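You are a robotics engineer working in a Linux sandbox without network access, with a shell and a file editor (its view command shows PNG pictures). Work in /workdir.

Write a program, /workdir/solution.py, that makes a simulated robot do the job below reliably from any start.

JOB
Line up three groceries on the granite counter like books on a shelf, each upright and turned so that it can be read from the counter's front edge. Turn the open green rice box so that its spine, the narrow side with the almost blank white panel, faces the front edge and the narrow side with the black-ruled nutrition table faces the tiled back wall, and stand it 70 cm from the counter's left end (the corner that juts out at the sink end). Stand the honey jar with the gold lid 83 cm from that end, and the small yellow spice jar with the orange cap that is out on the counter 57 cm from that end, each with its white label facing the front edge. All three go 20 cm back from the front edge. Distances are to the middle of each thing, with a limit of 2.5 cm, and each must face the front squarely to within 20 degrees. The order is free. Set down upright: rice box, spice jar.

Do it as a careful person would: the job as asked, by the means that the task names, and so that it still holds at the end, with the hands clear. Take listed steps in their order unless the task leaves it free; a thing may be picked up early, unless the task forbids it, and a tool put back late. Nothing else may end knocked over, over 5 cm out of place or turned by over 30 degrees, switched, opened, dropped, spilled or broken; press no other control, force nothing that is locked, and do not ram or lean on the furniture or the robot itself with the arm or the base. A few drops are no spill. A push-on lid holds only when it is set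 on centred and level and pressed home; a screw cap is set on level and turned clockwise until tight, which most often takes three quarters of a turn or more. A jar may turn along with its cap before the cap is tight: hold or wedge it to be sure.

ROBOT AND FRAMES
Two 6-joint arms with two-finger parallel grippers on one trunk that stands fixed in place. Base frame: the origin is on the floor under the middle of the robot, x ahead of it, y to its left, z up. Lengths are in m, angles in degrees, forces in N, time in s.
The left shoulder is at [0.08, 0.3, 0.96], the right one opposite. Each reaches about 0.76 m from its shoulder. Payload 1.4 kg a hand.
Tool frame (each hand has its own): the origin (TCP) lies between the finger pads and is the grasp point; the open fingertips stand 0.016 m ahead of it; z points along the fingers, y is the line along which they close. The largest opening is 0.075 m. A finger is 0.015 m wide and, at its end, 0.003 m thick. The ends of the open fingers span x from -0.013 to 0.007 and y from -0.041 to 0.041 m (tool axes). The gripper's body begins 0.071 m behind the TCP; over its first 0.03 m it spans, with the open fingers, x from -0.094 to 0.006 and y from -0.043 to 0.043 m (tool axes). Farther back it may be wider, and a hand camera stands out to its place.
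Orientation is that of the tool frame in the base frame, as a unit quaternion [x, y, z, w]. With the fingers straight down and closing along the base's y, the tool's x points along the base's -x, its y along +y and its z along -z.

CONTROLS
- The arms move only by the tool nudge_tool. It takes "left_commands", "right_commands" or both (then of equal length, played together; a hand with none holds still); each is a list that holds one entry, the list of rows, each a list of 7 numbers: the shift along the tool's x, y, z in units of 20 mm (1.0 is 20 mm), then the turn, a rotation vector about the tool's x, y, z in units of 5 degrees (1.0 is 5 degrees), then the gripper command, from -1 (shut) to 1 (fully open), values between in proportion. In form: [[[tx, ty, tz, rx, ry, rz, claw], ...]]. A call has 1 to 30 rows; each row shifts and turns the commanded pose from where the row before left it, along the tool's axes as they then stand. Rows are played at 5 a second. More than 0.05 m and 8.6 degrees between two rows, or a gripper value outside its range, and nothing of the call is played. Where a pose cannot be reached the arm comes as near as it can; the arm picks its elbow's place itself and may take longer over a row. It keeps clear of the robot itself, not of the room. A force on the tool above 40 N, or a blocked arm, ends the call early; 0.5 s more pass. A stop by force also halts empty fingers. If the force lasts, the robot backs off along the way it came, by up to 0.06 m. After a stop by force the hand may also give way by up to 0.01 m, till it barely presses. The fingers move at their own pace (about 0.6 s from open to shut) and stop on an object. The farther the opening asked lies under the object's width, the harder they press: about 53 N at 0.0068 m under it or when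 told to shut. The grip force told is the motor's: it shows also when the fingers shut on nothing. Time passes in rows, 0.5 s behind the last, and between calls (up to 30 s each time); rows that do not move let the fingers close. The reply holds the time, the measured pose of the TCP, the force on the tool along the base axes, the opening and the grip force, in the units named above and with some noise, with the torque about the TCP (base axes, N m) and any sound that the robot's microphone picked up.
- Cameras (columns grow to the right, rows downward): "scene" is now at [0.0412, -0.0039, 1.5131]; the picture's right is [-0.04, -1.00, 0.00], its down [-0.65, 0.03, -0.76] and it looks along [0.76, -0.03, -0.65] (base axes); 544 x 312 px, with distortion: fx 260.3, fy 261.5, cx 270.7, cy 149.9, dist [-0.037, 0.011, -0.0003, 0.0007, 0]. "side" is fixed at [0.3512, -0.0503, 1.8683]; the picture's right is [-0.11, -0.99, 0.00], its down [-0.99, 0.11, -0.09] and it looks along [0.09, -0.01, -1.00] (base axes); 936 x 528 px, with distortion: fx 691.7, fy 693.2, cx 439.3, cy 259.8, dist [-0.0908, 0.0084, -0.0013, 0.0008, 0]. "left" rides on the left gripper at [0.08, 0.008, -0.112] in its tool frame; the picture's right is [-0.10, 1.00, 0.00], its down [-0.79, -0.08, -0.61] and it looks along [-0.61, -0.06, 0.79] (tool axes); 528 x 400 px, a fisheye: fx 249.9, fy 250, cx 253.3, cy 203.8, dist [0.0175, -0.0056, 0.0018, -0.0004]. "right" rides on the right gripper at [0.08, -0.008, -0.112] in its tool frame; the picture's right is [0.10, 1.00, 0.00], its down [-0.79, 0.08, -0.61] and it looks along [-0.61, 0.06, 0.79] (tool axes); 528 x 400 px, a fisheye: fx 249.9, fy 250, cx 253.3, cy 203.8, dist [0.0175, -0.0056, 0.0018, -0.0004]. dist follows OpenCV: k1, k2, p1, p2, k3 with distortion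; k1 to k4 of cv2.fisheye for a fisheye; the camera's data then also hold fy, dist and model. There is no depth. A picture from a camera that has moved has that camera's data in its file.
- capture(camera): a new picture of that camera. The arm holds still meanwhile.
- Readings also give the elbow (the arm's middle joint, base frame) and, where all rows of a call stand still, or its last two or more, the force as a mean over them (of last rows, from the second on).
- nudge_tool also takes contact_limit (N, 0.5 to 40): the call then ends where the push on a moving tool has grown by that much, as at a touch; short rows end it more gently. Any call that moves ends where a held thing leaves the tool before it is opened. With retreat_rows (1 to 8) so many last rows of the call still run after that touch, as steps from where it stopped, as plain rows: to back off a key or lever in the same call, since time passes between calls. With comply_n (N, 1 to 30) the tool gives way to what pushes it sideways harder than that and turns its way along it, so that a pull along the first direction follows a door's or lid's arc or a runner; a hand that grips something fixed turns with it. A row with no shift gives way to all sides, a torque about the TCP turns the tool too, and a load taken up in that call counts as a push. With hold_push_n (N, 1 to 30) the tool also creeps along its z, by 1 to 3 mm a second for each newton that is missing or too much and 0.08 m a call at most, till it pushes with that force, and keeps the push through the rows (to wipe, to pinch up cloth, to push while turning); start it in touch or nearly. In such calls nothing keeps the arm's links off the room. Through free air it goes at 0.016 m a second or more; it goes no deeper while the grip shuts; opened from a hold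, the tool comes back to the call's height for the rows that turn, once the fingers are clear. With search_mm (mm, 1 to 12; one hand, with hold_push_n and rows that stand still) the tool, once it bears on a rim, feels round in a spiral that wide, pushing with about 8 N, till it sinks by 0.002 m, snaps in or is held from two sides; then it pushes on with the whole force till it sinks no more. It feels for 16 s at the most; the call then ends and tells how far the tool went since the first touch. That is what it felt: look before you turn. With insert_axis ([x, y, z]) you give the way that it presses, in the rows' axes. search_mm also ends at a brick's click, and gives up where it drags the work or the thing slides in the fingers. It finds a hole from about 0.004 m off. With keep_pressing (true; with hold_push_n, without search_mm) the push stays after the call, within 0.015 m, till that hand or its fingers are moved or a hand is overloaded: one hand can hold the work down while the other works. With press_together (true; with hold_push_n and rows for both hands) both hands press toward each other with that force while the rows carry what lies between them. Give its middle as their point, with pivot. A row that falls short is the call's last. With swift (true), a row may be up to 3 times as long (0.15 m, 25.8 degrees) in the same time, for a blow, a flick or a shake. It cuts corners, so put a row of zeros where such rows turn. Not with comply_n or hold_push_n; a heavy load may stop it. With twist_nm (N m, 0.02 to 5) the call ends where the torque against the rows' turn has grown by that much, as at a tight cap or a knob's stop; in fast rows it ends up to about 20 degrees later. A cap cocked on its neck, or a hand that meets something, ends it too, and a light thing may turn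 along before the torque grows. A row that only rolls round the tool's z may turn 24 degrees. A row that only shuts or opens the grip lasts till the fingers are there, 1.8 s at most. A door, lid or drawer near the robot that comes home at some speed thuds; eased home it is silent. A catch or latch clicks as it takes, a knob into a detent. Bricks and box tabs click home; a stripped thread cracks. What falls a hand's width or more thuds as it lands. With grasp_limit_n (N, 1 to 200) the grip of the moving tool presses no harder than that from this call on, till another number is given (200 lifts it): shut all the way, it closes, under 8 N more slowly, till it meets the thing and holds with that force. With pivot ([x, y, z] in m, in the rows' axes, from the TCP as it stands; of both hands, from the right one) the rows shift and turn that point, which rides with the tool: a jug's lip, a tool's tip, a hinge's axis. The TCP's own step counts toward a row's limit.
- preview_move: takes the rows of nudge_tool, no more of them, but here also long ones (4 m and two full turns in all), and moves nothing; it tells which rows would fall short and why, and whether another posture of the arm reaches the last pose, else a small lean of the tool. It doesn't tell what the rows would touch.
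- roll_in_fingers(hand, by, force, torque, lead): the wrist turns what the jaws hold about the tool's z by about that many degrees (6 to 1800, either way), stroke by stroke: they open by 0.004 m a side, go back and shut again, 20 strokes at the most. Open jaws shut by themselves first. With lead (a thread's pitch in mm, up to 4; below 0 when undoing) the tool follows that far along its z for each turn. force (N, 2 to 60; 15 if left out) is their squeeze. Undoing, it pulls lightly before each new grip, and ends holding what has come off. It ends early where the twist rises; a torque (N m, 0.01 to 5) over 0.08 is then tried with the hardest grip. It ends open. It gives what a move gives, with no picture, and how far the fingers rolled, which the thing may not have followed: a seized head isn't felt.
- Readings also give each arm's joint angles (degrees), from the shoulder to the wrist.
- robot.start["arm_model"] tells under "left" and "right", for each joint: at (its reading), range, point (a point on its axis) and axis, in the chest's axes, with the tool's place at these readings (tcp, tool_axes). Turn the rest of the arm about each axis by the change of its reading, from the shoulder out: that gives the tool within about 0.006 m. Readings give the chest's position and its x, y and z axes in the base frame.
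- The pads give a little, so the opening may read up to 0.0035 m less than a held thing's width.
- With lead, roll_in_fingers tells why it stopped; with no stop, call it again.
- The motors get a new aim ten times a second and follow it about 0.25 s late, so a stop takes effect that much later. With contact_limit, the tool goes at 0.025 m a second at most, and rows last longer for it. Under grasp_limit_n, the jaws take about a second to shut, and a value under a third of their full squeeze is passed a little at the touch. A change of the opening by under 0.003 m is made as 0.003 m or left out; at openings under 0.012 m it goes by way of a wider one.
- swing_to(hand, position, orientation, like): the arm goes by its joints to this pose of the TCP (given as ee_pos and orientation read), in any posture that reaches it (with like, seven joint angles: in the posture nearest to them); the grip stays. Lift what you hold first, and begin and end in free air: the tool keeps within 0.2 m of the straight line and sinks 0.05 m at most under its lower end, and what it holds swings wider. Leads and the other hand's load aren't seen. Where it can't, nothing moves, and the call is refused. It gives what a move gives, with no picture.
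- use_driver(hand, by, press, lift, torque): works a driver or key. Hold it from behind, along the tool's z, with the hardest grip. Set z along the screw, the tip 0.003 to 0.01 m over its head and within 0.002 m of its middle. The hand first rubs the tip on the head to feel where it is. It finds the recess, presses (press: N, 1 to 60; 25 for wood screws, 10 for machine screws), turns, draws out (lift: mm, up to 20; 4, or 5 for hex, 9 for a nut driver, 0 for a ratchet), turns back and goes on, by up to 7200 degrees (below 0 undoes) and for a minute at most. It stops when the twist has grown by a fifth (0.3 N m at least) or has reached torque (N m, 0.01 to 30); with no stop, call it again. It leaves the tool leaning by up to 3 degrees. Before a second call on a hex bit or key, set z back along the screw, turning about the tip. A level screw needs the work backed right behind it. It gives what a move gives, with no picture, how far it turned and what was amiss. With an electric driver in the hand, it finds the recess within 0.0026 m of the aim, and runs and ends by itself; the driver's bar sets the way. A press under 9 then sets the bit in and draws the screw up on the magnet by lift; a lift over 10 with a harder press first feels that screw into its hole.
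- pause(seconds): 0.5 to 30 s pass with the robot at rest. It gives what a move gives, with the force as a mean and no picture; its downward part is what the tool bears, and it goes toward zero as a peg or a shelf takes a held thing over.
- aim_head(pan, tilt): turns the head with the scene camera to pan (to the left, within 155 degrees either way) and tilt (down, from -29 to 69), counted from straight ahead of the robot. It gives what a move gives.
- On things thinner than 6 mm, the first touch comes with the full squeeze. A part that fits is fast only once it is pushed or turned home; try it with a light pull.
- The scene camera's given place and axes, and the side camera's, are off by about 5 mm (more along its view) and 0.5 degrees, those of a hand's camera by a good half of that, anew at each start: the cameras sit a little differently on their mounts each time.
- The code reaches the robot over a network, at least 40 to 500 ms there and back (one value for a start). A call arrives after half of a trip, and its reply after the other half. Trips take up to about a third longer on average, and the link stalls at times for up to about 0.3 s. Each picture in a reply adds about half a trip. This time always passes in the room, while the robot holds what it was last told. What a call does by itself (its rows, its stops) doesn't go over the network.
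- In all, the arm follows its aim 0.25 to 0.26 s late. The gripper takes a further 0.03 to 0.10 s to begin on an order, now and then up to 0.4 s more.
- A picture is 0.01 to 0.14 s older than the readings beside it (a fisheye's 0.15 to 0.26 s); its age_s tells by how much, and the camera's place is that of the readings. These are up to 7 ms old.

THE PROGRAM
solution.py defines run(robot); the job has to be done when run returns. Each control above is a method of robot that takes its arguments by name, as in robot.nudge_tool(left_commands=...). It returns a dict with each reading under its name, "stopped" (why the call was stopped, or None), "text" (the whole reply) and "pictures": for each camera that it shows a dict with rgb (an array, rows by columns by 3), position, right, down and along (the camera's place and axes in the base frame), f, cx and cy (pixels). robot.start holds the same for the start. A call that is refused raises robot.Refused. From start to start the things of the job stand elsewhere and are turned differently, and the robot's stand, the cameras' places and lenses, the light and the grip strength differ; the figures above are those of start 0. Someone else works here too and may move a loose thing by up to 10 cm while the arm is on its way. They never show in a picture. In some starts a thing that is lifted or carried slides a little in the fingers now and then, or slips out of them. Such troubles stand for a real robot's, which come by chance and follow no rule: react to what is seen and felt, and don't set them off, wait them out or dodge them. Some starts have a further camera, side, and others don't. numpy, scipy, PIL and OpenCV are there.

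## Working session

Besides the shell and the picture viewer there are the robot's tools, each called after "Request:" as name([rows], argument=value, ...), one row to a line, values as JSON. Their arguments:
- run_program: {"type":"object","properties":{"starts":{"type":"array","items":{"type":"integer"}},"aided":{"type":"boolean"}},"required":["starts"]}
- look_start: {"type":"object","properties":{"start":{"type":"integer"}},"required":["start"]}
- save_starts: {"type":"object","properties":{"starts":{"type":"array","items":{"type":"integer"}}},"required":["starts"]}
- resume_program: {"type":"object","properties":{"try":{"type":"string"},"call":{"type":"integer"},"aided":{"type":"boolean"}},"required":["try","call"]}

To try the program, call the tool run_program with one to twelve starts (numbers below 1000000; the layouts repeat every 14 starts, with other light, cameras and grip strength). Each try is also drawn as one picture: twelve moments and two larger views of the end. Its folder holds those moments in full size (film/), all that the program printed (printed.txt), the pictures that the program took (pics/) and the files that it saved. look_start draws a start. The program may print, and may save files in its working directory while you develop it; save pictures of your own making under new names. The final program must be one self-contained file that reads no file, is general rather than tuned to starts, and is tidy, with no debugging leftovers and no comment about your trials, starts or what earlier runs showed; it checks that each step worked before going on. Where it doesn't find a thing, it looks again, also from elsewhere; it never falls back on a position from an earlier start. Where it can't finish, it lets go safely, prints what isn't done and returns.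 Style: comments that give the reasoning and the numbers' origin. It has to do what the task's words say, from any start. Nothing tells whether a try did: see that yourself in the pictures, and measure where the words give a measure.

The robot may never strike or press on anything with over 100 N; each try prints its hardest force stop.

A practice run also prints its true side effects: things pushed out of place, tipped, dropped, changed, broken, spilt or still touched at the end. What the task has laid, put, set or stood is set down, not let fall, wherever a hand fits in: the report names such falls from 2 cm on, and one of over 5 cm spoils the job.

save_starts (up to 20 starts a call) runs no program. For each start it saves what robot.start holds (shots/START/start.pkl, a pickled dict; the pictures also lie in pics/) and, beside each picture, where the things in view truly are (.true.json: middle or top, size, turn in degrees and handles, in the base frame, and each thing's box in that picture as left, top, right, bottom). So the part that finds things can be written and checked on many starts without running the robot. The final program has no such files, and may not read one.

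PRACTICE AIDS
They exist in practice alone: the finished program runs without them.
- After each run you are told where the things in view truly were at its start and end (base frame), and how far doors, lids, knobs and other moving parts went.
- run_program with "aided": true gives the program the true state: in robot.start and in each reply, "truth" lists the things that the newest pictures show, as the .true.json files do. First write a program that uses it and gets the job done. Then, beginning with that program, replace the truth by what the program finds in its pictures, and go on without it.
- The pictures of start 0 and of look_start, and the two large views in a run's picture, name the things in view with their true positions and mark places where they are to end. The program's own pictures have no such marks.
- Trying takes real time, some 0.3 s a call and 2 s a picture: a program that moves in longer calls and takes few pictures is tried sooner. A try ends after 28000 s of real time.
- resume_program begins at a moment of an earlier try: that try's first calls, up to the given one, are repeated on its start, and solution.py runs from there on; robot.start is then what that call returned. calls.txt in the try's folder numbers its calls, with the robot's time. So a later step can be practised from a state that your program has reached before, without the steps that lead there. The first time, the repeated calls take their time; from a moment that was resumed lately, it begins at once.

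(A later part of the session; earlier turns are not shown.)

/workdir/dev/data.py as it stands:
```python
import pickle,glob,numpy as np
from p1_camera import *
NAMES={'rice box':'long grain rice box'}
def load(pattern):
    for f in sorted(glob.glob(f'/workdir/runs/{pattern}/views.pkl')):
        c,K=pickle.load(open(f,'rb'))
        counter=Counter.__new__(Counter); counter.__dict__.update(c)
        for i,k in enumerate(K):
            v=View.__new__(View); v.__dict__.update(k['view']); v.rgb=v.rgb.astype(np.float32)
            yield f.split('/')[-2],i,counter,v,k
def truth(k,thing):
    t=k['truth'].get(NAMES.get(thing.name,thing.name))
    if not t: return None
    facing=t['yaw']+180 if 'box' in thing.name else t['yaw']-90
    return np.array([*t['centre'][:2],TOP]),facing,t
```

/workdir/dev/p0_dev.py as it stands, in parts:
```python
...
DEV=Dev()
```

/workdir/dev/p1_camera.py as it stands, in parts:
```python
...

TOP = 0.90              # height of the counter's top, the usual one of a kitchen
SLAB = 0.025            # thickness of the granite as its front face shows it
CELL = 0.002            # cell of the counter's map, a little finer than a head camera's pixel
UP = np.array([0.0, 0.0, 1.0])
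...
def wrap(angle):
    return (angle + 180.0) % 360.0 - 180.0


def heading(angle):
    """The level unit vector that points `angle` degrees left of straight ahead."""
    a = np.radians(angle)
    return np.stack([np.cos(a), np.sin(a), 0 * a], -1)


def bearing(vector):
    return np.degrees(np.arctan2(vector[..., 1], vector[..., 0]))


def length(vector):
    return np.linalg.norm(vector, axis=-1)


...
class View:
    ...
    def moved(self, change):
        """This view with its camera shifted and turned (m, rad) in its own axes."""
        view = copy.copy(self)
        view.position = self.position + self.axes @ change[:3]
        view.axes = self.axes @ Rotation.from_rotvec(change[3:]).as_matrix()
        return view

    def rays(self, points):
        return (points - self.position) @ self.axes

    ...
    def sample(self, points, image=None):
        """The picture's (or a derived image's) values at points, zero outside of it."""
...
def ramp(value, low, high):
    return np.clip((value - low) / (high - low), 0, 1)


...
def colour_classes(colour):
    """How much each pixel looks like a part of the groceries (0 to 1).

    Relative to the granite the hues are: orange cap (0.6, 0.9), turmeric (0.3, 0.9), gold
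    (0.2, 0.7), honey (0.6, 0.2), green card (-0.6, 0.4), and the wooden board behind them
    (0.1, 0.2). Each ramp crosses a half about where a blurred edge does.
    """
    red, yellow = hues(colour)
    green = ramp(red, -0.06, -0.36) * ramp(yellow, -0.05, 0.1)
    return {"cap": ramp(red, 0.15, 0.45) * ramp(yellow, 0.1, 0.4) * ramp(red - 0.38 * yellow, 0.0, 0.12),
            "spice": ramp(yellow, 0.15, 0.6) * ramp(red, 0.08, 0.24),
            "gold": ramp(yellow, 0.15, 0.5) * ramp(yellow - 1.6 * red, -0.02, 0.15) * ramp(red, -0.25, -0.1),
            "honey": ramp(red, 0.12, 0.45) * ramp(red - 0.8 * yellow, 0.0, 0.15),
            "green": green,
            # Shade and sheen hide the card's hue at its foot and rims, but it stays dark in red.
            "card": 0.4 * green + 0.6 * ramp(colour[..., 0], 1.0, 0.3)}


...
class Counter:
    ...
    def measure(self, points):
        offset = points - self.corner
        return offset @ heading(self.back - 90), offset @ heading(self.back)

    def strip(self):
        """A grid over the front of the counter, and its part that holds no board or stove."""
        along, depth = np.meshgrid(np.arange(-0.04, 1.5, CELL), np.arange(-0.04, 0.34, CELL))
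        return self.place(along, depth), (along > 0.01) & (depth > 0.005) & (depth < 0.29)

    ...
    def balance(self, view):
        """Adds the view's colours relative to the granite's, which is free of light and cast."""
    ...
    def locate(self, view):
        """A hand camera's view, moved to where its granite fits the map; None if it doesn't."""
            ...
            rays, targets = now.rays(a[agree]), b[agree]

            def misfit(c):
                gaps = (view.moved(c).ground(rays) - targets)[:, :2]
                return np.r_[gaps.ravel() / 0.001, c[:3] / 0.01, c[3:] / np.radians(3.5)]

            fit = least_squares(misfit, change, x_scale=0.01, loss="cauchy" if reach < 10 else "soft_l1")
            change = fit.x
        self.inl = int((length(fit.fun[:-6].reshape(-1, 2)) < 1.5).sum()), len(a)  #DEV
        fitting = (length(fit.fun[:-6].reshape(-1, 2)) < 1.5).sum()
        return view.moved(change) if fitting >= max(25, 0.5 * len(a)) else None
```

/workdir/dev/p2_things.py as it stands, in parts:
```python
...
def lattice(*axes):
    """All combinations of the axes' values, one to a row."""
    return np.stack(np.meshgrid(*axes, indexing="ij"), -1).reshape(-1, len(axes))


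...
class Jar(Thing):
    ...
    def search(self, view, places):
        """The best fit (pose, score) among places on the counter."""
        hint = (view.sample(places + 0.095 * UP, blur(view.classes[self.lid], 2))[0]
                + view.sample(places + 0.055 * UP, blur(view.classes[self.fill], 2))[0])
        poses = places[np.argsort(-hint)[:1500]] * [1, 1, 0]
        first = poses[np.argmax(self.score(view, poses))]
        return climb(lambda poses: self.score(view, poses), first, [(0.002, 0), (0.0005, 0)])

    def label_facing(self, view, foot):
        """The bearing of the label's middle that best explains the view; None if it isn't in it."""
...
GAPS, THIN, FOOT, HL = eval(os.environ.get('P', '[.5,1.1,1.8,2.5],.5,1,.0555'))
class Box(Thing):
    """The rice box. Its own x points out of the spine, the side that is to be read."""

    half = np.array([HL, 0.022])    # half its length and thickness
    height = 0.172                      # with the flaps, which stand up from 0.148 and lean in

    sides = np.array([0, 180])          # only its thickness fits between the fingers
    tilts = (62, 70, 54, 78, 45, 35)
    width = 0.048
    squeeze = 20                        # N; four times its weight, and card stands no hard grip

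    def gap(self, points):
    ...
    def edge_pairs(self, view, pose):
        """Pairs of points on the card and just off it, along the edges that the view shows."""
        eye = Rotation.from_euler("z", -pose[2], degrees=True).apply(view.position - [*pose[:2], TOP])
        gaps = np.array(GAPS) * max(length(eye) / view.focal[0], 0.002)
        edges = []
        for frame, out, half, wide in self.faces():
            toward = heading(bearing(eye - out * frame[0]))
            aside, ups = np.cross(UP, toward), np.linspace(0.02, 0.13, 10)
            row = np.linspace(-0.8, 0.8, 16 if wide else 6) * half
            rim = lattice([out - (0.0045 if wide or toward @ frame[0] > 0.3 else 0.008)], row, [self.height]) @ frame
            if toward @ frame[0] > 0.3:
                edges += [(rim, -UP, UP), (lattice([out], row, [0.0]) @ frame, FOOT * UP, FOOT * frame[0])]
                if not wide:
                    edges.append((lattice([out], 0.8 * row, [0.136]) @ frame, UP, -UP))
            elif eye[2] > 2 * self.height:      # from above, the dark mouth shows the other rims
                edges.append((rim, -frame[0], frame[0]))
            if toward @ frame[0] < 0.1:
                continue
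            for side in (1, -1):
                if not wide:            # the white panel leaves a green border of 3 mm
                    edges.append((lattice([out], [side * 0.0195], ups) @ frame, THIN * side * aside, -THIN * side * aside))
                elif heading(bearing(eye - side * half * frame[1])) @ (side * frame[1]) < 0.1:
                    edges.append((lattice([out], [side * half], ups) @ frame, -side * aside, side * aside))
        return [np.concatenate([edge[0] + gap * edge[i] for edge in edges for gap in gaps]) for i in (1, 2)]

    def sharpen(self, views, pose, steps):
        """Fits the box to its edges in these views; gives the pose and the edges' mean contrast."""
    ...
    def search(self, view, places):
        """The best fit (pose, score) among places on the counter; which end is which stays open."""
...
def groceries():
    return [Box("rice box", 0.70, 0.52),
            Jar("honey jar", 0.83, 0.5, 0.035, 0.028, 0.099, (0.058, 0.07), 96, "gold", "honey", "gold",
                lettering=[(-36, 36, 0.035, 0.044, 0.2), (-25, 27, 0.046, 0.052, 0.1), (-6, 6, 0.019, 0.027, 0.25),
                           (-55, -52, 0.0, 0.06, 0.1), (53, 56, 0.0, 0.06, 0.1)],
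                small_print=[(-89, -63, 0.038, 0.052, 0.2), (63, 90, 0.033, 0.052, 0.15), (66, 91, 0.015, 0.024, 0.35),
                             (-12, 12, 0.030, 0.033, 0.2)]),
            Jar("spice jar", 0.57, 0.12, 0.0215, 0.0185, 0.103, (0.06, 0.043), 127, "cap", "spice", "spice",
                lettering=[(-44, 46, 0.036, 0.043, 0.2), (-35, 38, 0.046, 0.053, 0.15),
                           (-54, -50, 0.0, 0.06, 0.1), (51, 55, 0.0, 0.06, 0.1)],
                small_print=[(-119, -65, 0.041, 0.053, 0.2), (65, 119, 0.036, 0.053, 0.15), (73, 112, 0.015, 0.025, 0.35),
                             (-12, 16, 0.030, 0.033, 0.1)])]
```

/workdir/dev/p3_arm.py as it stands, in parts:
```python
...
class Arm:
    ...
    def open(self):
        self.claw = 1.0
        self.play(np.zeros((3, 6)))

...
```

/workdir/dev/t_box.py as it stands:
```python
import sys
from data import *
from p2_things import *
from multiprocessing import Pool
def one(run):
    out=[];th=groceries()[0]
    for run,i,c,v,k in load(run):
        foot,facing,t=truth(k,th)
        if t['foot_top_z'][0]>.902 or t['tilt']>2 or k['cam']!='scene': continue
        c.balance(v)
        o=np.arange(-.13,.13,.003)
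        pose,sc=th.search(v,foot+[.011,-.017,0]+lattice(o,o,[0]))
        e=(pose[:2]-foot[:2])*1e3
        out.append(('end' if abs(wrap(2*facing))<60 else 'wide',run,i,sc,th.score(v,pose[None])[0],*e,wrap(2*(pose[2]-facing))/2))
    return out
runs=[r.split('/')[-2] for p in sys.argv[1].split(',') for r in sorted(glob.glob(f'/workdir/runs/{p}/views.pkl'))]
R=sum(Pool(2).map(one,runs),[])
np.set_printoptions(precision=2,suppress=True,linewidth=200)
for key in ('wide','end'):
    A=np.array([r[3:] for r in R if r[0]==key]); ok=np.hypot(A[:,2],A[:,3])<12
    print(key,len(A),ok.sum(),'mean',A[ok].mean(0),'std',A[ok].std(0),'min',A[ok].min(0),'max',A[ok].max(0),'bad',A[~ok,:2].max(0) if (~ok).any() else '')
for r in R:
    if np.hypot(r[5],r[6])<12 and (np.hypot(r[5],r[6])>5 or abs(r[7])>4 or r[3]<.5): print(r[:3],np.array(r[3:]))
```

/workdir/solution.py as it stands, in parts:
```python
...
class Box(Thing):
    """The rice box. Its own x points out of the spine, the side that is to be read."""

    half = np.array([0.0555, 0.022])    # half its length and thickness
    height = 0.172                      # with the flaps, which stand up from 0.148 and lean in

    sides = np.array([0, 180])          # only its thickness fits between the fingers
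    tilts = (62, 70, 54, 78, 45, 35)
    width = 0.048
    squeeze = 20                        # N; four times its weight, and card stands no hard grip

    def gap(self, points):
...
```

```bash
cd /workdir/dev && python3 - <<'E'
s=open('p2_things.py').read()
s=s.replace('''                edges += [(rim, -UP, UP), (lattice([out], row, [0.0]) @ frame, FOOT * UP, FOOT * frame[0])]
                if not wide:
                    edges.append((lattice([out], 0.8 * row, [0.136]) @ frame, UP, -UP))
''','''                edges.append((rim, -UP, UP))
                if not wide:
                    edges.append((lattice([out], 0.8 * row, [0.136]) @ frame, UP, -UP))
''')
open('p2_things.py','w').write(s)
s=open('p1_camera.py').read()
s=s.replace('"card": 0.4 * green + 0.6 * ramp(colour[..., 0], 1.0, 0.3)}','"card": G * green + (1 - G) * ramp(colour[..., 0], 1.0, 0.3)}')
s=s.replace("TOP = 0.90 ","import os; G=float(os.environ.get('G',.4))  #DEV\nTOP = 0.90 ")
open('p1_camera.py','w').write(s)
E
export OMP_NUM_THREADS=1; for G in .4 .55; do for P in '[.5,1.1,1.8,2.5],.5,1,.0555' '[.4,.9,1.5],.8,1,.0555' ; do echo $G $P; G=$G P=$P python3 t_box.py '00[89]*' | head -2; done; done
```

```text
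.4 [.5,1.1,1.8,2.5],.5,1,.0555
wide 20 20 mean [0.79 0.72 0.43 0.58 0.17] std [0.06 0.07 1.83 1.25 1.16] min [ 0.66  0.61 -3.5  -1.5  -3.3 ] max [0.89 0.83 2.5  2.5  2.3 ] bad 
end 37 19 mean [ 0.56  0.35 -3.03  1.45  1.32] std [0.04 0.02 1.29 1.2  0.63] min [ 0.44  0.32 -5.    0.    0.2 ] max [ 0.6   0.38 -1.    3.    2.7 ] bad [0.34 0.25]
.4 [.4,.9,1.5],.8,1,.0555
wide 20 20 mean [ 0.74  0.73  0.78  0.53 -0.06] std [0.05 0.07 2.   1.22 1.24] min [ 0.63  0.58 -4.   -1.5  -3.  ] max [0.83 0.84 3.   2.5  2.5 ] bad 
end 37 19 mean [ 0.51  0.35 -3.5   1.45  1.25] std [0.04 0.02 1.41 1.05 0.77] min [ 0.42  0.32 -5.5   0.    0.3 ] max [ 0.55  0.37 -1.5   2.5   2.8 ] bad [0.32 0.24]
.55 [.5,1.1,1.8,2.5],.5,1,.0555
wide 20 20 mean [0.79 0.73 0.53 0.63 0.21] std [0.06 0.06 1.65 1.21 1.19] min [ 0.66  0.62 -3.5  -1.5  -3.3 ] max [0.88 0.83 2.5  2.5  2.5 ] bad 
end 37 19 mean [ 0.5   0.36 -2.87  1.32  1.19] std [0.03 0.01 1.22 1.25 0.79] min [ 0.41  0.33 -4.5   0.   -0.7 ] max [ 0.54  0.38 -1.    3.    2.5 ] bad [0.3  0.25]
.55 [.4,.9,1.5],.8,1,.0555
wide 20 20 mean [ 0.74  0.74  0.78  0.53 -0.13] std [0.06 0.07 1.76 1.16 1.08] min [ 0.62  0.61 -3.5  -1.   -3.  ] max [0.82 0.84 3.   2.5  1.5 ] bad 
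end 37 19 mean [ 0.46  0.35 -3.34  1.5   1.37] std [0.03 0.01 1.37 1.1  0.71] min [ 0.4   0.32 -5.5   0.    0.3 ] max [ 0.5   0.37 -1.5   3.    2.8 ] bad [0.28 0.24]
```

```bash
cd /workdir/dev && python3 - <<'E'
s=open('p2_things.py').read()
s=s.replace("import os\nGAPS, THIN, FOOT, HL = eval(os.environ.get('P', '[.5,1.1,1.8,2.5],.5,1,.0555'))\n","")
s=s.replace("np.array([HL, 0.022])","np.array([0.0555, 0.022])").replace("np.array(GAPS)","np.array([0.5, 1.1, 1.8, 2.5])").replace("THIN * side * aside, -THIN * side * aside","side * aside / 2, -side * aside / 2")
open('p2_things.py','w').write(s)
s=open('p1_camera.py').read()
s=s.replace('G * green + (1 - G) * ramp','0.4 * green + 0.6 * ramp').replace("import os; G=float(os.environ.get('G',.4))  #DEV\n","")
open('p1_camera.py','w').write(s)
E
cat > v10.py <<'E'
from data import *
from p2_things import *
th=groceries()[2]; rows=[]; ims=[]
for run,i,c,v,k in load('00[89]*'):
    if k['cam']=='scene': continue
    foot,facing,t=truth(k,th); d=length((foot-v.position)[:2]); r=v.rays(foot+.05*UP)
    if t['foot_top_z'][0]>.902 or not(.15<d<.26 and abs(r[0]/r[2])<.5 and r[2]>0): continue
    c.balance(v); o=np.arange(-.03,.03,.003)
    pose,sc=th.search(v,foot+lattice(o,o,[0])); f=np.r_[pose[:2],TOP]
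    tw=bearing(v.position-f); rel=wrap(tw-facing)
    z,a=np.meshgrid(np.arange(.06,.005,-.0005),np.arange(-180,180,.5),indexing='ij')
    im=v.sample(f+th.radius*heading(a+facing)+z[...,None]*UP,v.colour)[0]*(abs(wrap(a-rel))<75)[...,None]
    im=np.clip(im*150,0,255).astype(np.uint8)
    for m in(-127,-52,0,53,127): im[:8,int((m+180)*2)]=(0,255,255)
    rows.append((rel,wrap(th.label_facing(v,f)-facing),im))
rows.sort(key=lambda r:r[0]); print([(round(a),round(b)) for a,b,_ in rows])
ims=[r[2] for r in rows[::2]][:16]
cv2.imwrite('/tmp/m.png',np.hstack([np.vstack(ims[:8]),np.vstack(ims[8:16])])[...,::-1])
E
python3 v10.py
```

```text
[(-102, -3), (-95, -4), (-94, -4), (-93, -4), (-80, -7), (-77, -8), (-77, -5), (-75, -5), (-74, -11), (-74, -6), (-74, -3), (-73, -7), (-73, -5), (-72, -7), (-72, -7), (-72, -7), (-71, -9), (-53, -2), (-52, -3), (-48, -3), (-45, -3), (-45, -4), (-26, -3), (-26, -1), (-21, -1), (-19, -2), (-15, -2), (-15, -2), (-14, 0), (-14, -3), (-13, -2), (-12, -2), (-5, -3)]
```

View /tmp/m.png

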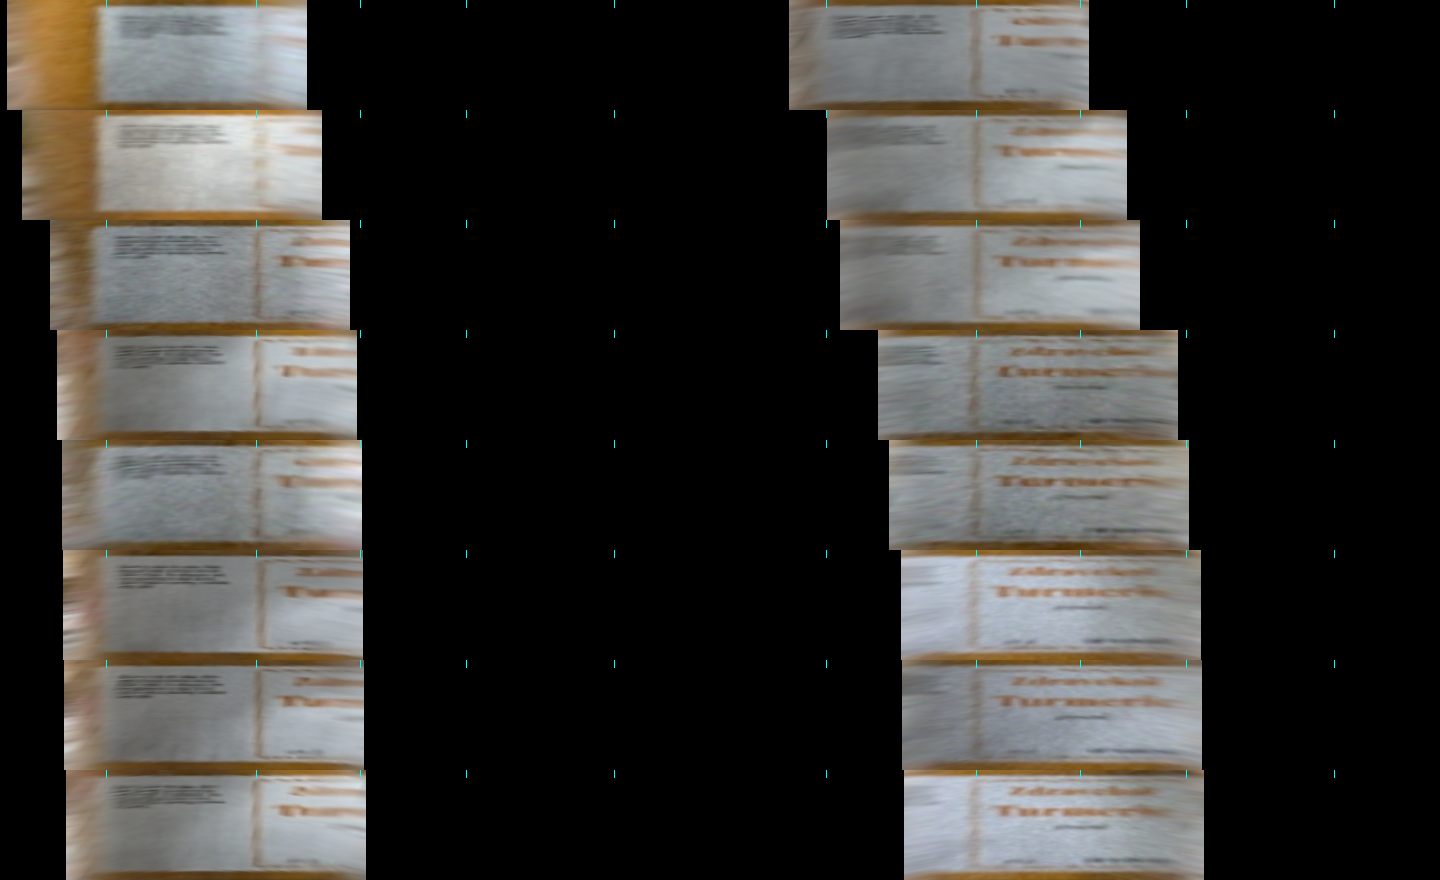

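```bash
cd /workdir/dev && python3 - <<'E'
s=open('p2_things.py').read()
s=s.replace('(0.06, 0.043), 127,','(0.06, 0.043), 130,').replace("(-44, 46, 0.036, 0.043, 0.2), (-35, 38, 0.046, 0.053, 0.15)","(-45, 44, 0.036, 0.043, 0.2), (-36, 36, 0.046, 0.053, 0.15)").replace("(-54, -50, 0.0, 0.06, 0.1), (51, 55, 0.0, 0.06, 0.1)","(-54, -50, 0.0, 0.06, 0.1), (50, 54, 0.0, 0.06, 0.1)").replace("(-119, -65, 0.041","(-121, -66, 0.041")
open('p2_things.py','w').write(s)
s=open('p1_camera.py').read()
s=s.replace("(depth < 0.29)","(depth < BARE)").replace("CELL = 0.002 ","BARE = 0.265            # depth of the bare strip of granite; behind it lie board, scale and stove\nCELL = 0.002 ")
s=s.replace('''        self.inl = int''','''        J=fit.jac; self.cov=np.linalg.inv(J[:-6].T@J[:-6]/12+np.diag([1e4]*3+[268]*3))  #DEV
        self.inl = int''')
open('p1_camera.py','w').write(s)
E
cat > t_loc.py <<'E'
from data import *
from multiprocessing import Pool
np.set_printoptions(precision=1,suppress=True,linewidth=200)
def one(run):
    out=[]
    for run,i,c,v,k in load(run):
        if k['cam']=='scene': continue
        c.bare=c.bare&(c.measure(c.points)[1]<BARE)
        held=[n for n,t in k['truth'].items() if n in('long grain rice box','honey jar','spice jar') and t['foot_top_z'][0]>.903]
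        if not held and i%4: continue
        tcp=lambda w:w.position+w.axes@np.array([0,.005,.137])
        rng=np.random.default_rng(i); ch=np.r_[rng.normal(0,.005,3),rng.normal(0,.03,3)]
        c.cov=np.zeros((6,6)); c.inl=0
        w=c.locate(v.moved(ch))
        A=np.c_[np.eye(3),-np.cross(np.eye(3),[0,.005,.137]).T*-1]
        out.append((run,i,held,c.inl,np.sqrt(np.linalg.eigvalsh(A@c.cov@A.T))[-1]*1e3,None if w is None else (tcp(w)-tcp(v))*1e3))
    return out
runs=[r.split('/')[-2] for p in sys.argv[1].split(',') for r in sorted(glob.glob(f'/workdir/runs/{p}/views.pkl'))]
for r in sorted(sum(Pool(2).map(one,runs),[]),key=lambda r:r[4])[::-1][:45]: print(r[0],r[1],r[2],r[3],round(r[4],1),r[5])
E
sed -i '1i import sys' t_loc.py; OMP_NUM_THREADS=1 python3 t_loc.py '00[89]*'
```

```text
009_start27 9 ['long grain rice box'] (24, 24) 4.9 None
008_start0 5 ['long grain rice box'] (37, 42) 4.0 [ 0.3 -0.8 -0.1]
009_start25 8 [] (24, 31) 3.4 None
008_start0 12 ['long grain rice box'] (86, 91) 3.1 [ 0.  -0.1  0.1]
009_start3 10 ['long grain rice box'] (66, 66) 2.8 [-0.1 -0.5  0.2]
009_start5 5 ['long grain rice box'] (57, 61) 2.6 [ 1.2 -0.7  0.6]
009_start3 5 ['long grain rice box'] (77, 79) 2.4 [ 0.2 -0.4  0.3]
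009_start25 30 ['honey jar'] (44, 48) 2.4 [ 0.3 -1.2  0.3]
009_start25 16 [] (55, 63) 2.3 [ 0.5 -0.1  1. ]
009_start22 8 [] (66, 70) 2.3 [ 0.7 -1.2  0.7]
008_start0 18 ['honey jar'] (187, 196) 2.2 [-0.  -0.2  0.1]
009_start3 16 ['honey jar'] (131, 133) 2.0 [ 0.2 -0.1 -0.2]
009_start5 8 [] (93, 102) 2.0 [0.3 0.4 0.3]
009_start5 21 ['honey jar'] (27, 33) 1.8 [ 16.   -7.7 -13.7]
009_start5 15 ['honey jar'] (149, 162) 1.7 [-0.   0.  -0.1]
009_start5 24 ['honey jar'] (51, 53) 1.6 [-0.   0.2  0.1]
009_start3 21 ['honey jar'] (113, 114) 1.6 [-0.2 -0.   0.1]
009_start5 16 [] (227, 233) 1.5 [ 0. -0.  0.]
009_start22 16 ['honey jar'] (71, 79) 1.4 [-0.   0.2  0. ]
009_start25 24 ['honey jar'] (70, 75) 1.3 [-0.4  0.   0.1]
009_start3 8 [] (149, 153) 1.2 [ 0.2 -0.1  0.2]
009_start22 23 ['spice jar'] (194, 196) 1.1 [-0.  -0.1 -0.1]
009_start25 21 ['honey jar'] (76, 77) 1.1 [-0.1 -0.   0.1]
009_start25 27 ['honey jar'] (82, 87) 1.1 [-0.3 -0.1  0.1]
009_start25 35 ['spice jar'] (122, 133) 1.1 [-0.2  0.6  0.1]
009_start3 35 ['spice jar'] (242, 248) 1.0 [-0. -0. -0.]
009_start3 24 ['honey jar'] (87, 96) 1.0 [-0.1  0.1  0.1]
009_start3 32 ['spice jar'] (247, 255) 1.0 [-0.   0.1  0. ]
009_start3 41 ['spice jar'] (246, 256) 1.0 [-0.1 -0.   0. ]
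009_start3 29 ['spice jar'] (268, 279) 1.0 [0. 0. 0.]
009_start3 36 [] (301, 315) 1.0 [-0.1  0.1  0.1]
009_start3 38 ['spice jar'] (230, 242) 0.9 [-0.  0.  0.]
009_start25 38 ['spice jar'] (141, 147) 0.9 [ 0.2  0.1 -0. ]
008_start0 16 [] (258, 280) 0.9 [0.3 0.1 0. ]
009_start5 29 ['spice jar'] (220, 239) 0.9 [-0.1  0.1  0.1]
009_start5 32 ['spice jar'] (203, 220) 0.9 [-0.  0. -0.]
009_start22 24 [] (314, 324) 0.9 [-0.   0.1  0.1]
009_start3 20 [] (251, 272) 0.9 [-0.   0.1 -0.1]
009_start25 28 [] (209, 218) 0.8 [-0.2  0.   0. ]
009_start3 40 [] (310, 327) 0.8 [-0. -0.  0.]
008_start0 29 ['spice jar'] (141, 145) 0.7 [-0.1 -0.1 -0. ]
009_start25 41 ['spice jar'] (144, 160) 0.7 [-0.   0.3  0.1]
009_start25 20 [] (331, 344) 0.7 [-0.   0.   0.1]
009_start5 20 [] (132, 137) 0.7 [0. 0. 0.]
008_start0 28 [] (166, 170) 0.7 [ 0. -0. -0.]
```

```bash
cd /workdir && for f in runs/008_start0 runs/009_start{3,5,22,25}; do awk '/ az /{m=$2" "$3" "$4" az "$6" -> "$8} /located/{l=$0} /carried/{print m, "|", l}' $f/printed.txt | sed -E 's/ +/ /g; s/shift \[[^]]*\]//; s/twist.*//' ; done
```

```text
rice box left az -90 -> 0 | 63.8 located (104, 112)  change [ 1.516 0.783 -6.993] 
rice box left az 5 -> 0 | 96.9 located (96, 102)  change [-0.984 -0.632 -1.951] 
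honey jar right az 59 -> -10 | 153.0 located (159, 160)  change [-0.244 -0.374 -8.398] 
honey jar right az 79 -> 0 | 196.8 located (139, 140)  change [ 0.312 0.989 -6.383] 
honey jar right az 6 -> 10 | 230.1 located (116, 125)  change [-1.205 0.385 -1.833] 
spice jar left az -20 -> -65 | 281.1 located (272, 288)  change [0.235 2.049 1.015] 
spice jar left az -61 -> -65 | 308.3 located (250, 267)  change [-0.254 0.069 -0.225] 
spice jar left az -66 -> -65 | 336.1 located (246, 261)  change [-0.415 0.989 -1.416] 
spice jar left az -62 -> -60 | 363.7 located (240, 255)  change [ 0.138 0.526 -1.582] 
spice jar left az -62 -> -65 | 396.0 located (253, 266)  change [-0.488 -0.946 -0.557] 
rice box left az -85 -> 0 | 55.8 located (82, 103)  change [-3.026 -4.029 -3.765] 
honey jar right az -32 -> 70 | 151.6 located (150, 163)  change [-1.061 3.033 -6.549] 
honey jar right az 12 -> 15 | 193.0 located (60, 65)  change [ 0.337 -2.588 -3.319] 
honey jar right az 14 -> 15 | 226.6 located (69, 73)  change [-1.019 0.444 -2.516] 
spice jar left az -50 -> -45 | 275.2 located (237, 262)  change [-0.258 0.943 -1.849] 
spice jar left az -51 -> -45 | 303.8 located (217, 239)  change [-0.336 -0.203 -1.243] 
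rice box left az -91 -> 0 | 71.0 NOT located (24, 42)
rice box left az -2 -> 0 | 110.2 NOT located (21, 36)
honey jar right az -13 -> 20 | 169.5 located (75, 83)  change [-2.404 2.107 -2.954] 
spice jar left az 53 -> -80 | 244.7 located (196, 205)  change [ 4.162 5.522 -0.726] 
rice box left az -88 -> 0 | 63.7 NOT located (60, 72)
rice box left az -3 -> 0 | 105.4 NOT located (45, 67)
rice box left az -2 -> 0 | 155.3 NOT located (24, 52)
honey jar right az -64 -> 20 | 209.5 located (80, 91)  change [ 1.298 0.348 -8.955] 
honey jar right az 15 -> 15 | 246.8 located (70, 81)  change [-1.235 2.758 -2.514] 
honey jar right az 21 -> 15 | 282.2 located (81, 89)  change [ 0.395 -2.955 -3.187] 
honey jar right az 9 -> 15 | 316.2 located (62, 72)  change [-1.092 3.091 -1.697] 
spice jar left az -59 -> -10 | 368.1 located (144, 162)  change [-2.459 -1.825 8.064] 
spice jar left az -13 -> -10 | 403.1 located (161, 178)  change [-0.318 0.198 -0.629] 
spice jar left az -13 -> -10 | 433.2 located (175, 195)  change [ 0.353 1.682 -0.749] 
```

```bash
cd /workdir/dev && cat > t_box2.py <<'E'
import sys
from data import *
from p2_things import *
np.set_printoptions(precision=2,suppress=True,linewidth=200)
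th=groceries()[0]; R=[]
for run,i,c,v,k in load(sys.argv[1]):
    foot,facing,t=truth(k,th)
    if t['foot_top_z'][0]>.902 or t['tilt']>2 or k['cam']=='scene': continue
    r=v.rays(foot+.1*UP); d=length((foot-v.position)[:2]); tw=heading(bearing(foot-v.position))
    if not(.17<d<.27 and abs(r[0]/r[2])<.3 and r[2]>0 and abs(tw@heading(facing))>.9): continue
    c.balance(v); rng=np.random.default_rng(i)
    pose=np.array([*foot[:2],facing])+rng.normal(0,1,3)*[.005,.005,2]
    p,s=th.sharpen([v],pose,[(.003,0),(.001,0)])
    e=np.r_[p[:2]-foot[:2],0]
    nf=e+th.half[0]*np.sign(-tw@heading(facing))*(heading(p[2])-heading(facing))
    far=[th.sharpen([v],pose+[*(dd*tw[:2]),0],[(.003,0),(.001,0)])[1] for dd in(-.04,.04)]+[th.sharpen([v],pose+[*(dd*np.cross(UP,tw)[:2]),0],[(.003,0),(.001,0)])[1] for dd in(-.03,.04)]
    R.append([d,s,e@tw*1e3,nf@np.cross(UP,tw)*1e3,*far])
R=np.array(R); print(R[np.argsort(R[:,0])]); print(R.mean(0),R.std(0))
E
python3 t_box2.py '00[89]*'
```

```text
[[ 0.17  0.16  0.67 -8.2   0.1   0.32  0.19  0.18]
 [ 0.17  0.52 -2.51  0.69  0.11  0.3   0.16  0.21]
 [ 0.18  0.56 -0.49  0.54  0.19  0.3   0.23  0.25]
 [ 0.18  0.55 -3.23 -0.78  0.21  0.28  0.2   0.25]
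 [ 0.18  0.56 -0.64  1.9   0.1   0.32  0.16  0.28]
 [ 0.18  0.58 -0.19  0.4   0.21  0.28  0.18  0.22]
 [ 0.18  0.58 -0.28  0.38  0.19  0.31  0.17  0.29]
 [ 0.19  0.56 -0.19  0.4   0.17  0.28  0.19  0.19]
 [ 0.19  0.57 -0.19 -1.61  0.21  0.27  0.21  0.3 ]
 [ 0.19  0.6   0.79 -0.98  0.13  0.35  0.15  0.22]
 [ 0.19  0.6  -0.79 -1.03  0.19  0.35  0.29  0.17]
 [ 0.19  0.61 -2.54  1.63  0.2   0.35  0.13  0.25]
 [ 0.21  0.51  1.52 -2.3   0.18  0.39  0.13  0.15]
 [ 0.22  0.55 -3.09  1.23  0.14  0.27  0.16  0.26]
 [ 0.22  0.54  2.13 -1.48  0.28  0.26  0.19  0.18]
 [ 0.22  0.55 -3.12  1.    0.16  0.28  0.2   0.25]
 [ 0.22  0.52 -1.4  -0.27  0.18  0.28  0.28  0.18]
 [ 0.22  0.64 -2.03  1.33  0.22  0.33  0.15  0.23]
 [ 0.22  0.58  0.13  1.21  0.21  0.36  0.19  0.18]
 [ 0.23  0.66 -1.58  1.75  0.22  0.27  0.19  0.17]
 [ 0.23  0.59  2.14 -1.49  0.32  0.26  0.2   0.23]
 [ 0.23  0.26 -3.57  0.68  0.29  0.2   0.35  0.17]
 [ 0.23  0.56 -3.29 -0.53  0.23  0.27  0.15  0.23]
 [ 0.23  0.65 -2.58  1.69  0.27  0.29  0.21  0.19]
 [ 0.23  0.2  -2.87  8.73  0.29  0.25  0.36  0.17]
 [ 0.23  0.63  1.66 -0.19  0.27  0.27  0.23  0.18]
 [ 0.23  0.19 -1.06 -9.22  0.25  0.3   0.15  0.19]
 [ 0.23  0.63  1.6   0.57  0.32  0.24  0.13  0.18]
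 [ 0.24  0.59  1.61  0.67  0.33  0.26  0.17  0.17]
 [ 0.24  0.58 -0.86  1.34  0.29  0.32  0.15  0.21]
 [ 0.24  0.69 -4.43 -1.16  0.37  0.25  0.21  0.22]]
[ 0.21  0.53 -0.93 -0.1   0.22  0.29  0.2   0.21] [0.02 0.13 1.85 2.94 0.07 0.04 0.06 0.04]
```

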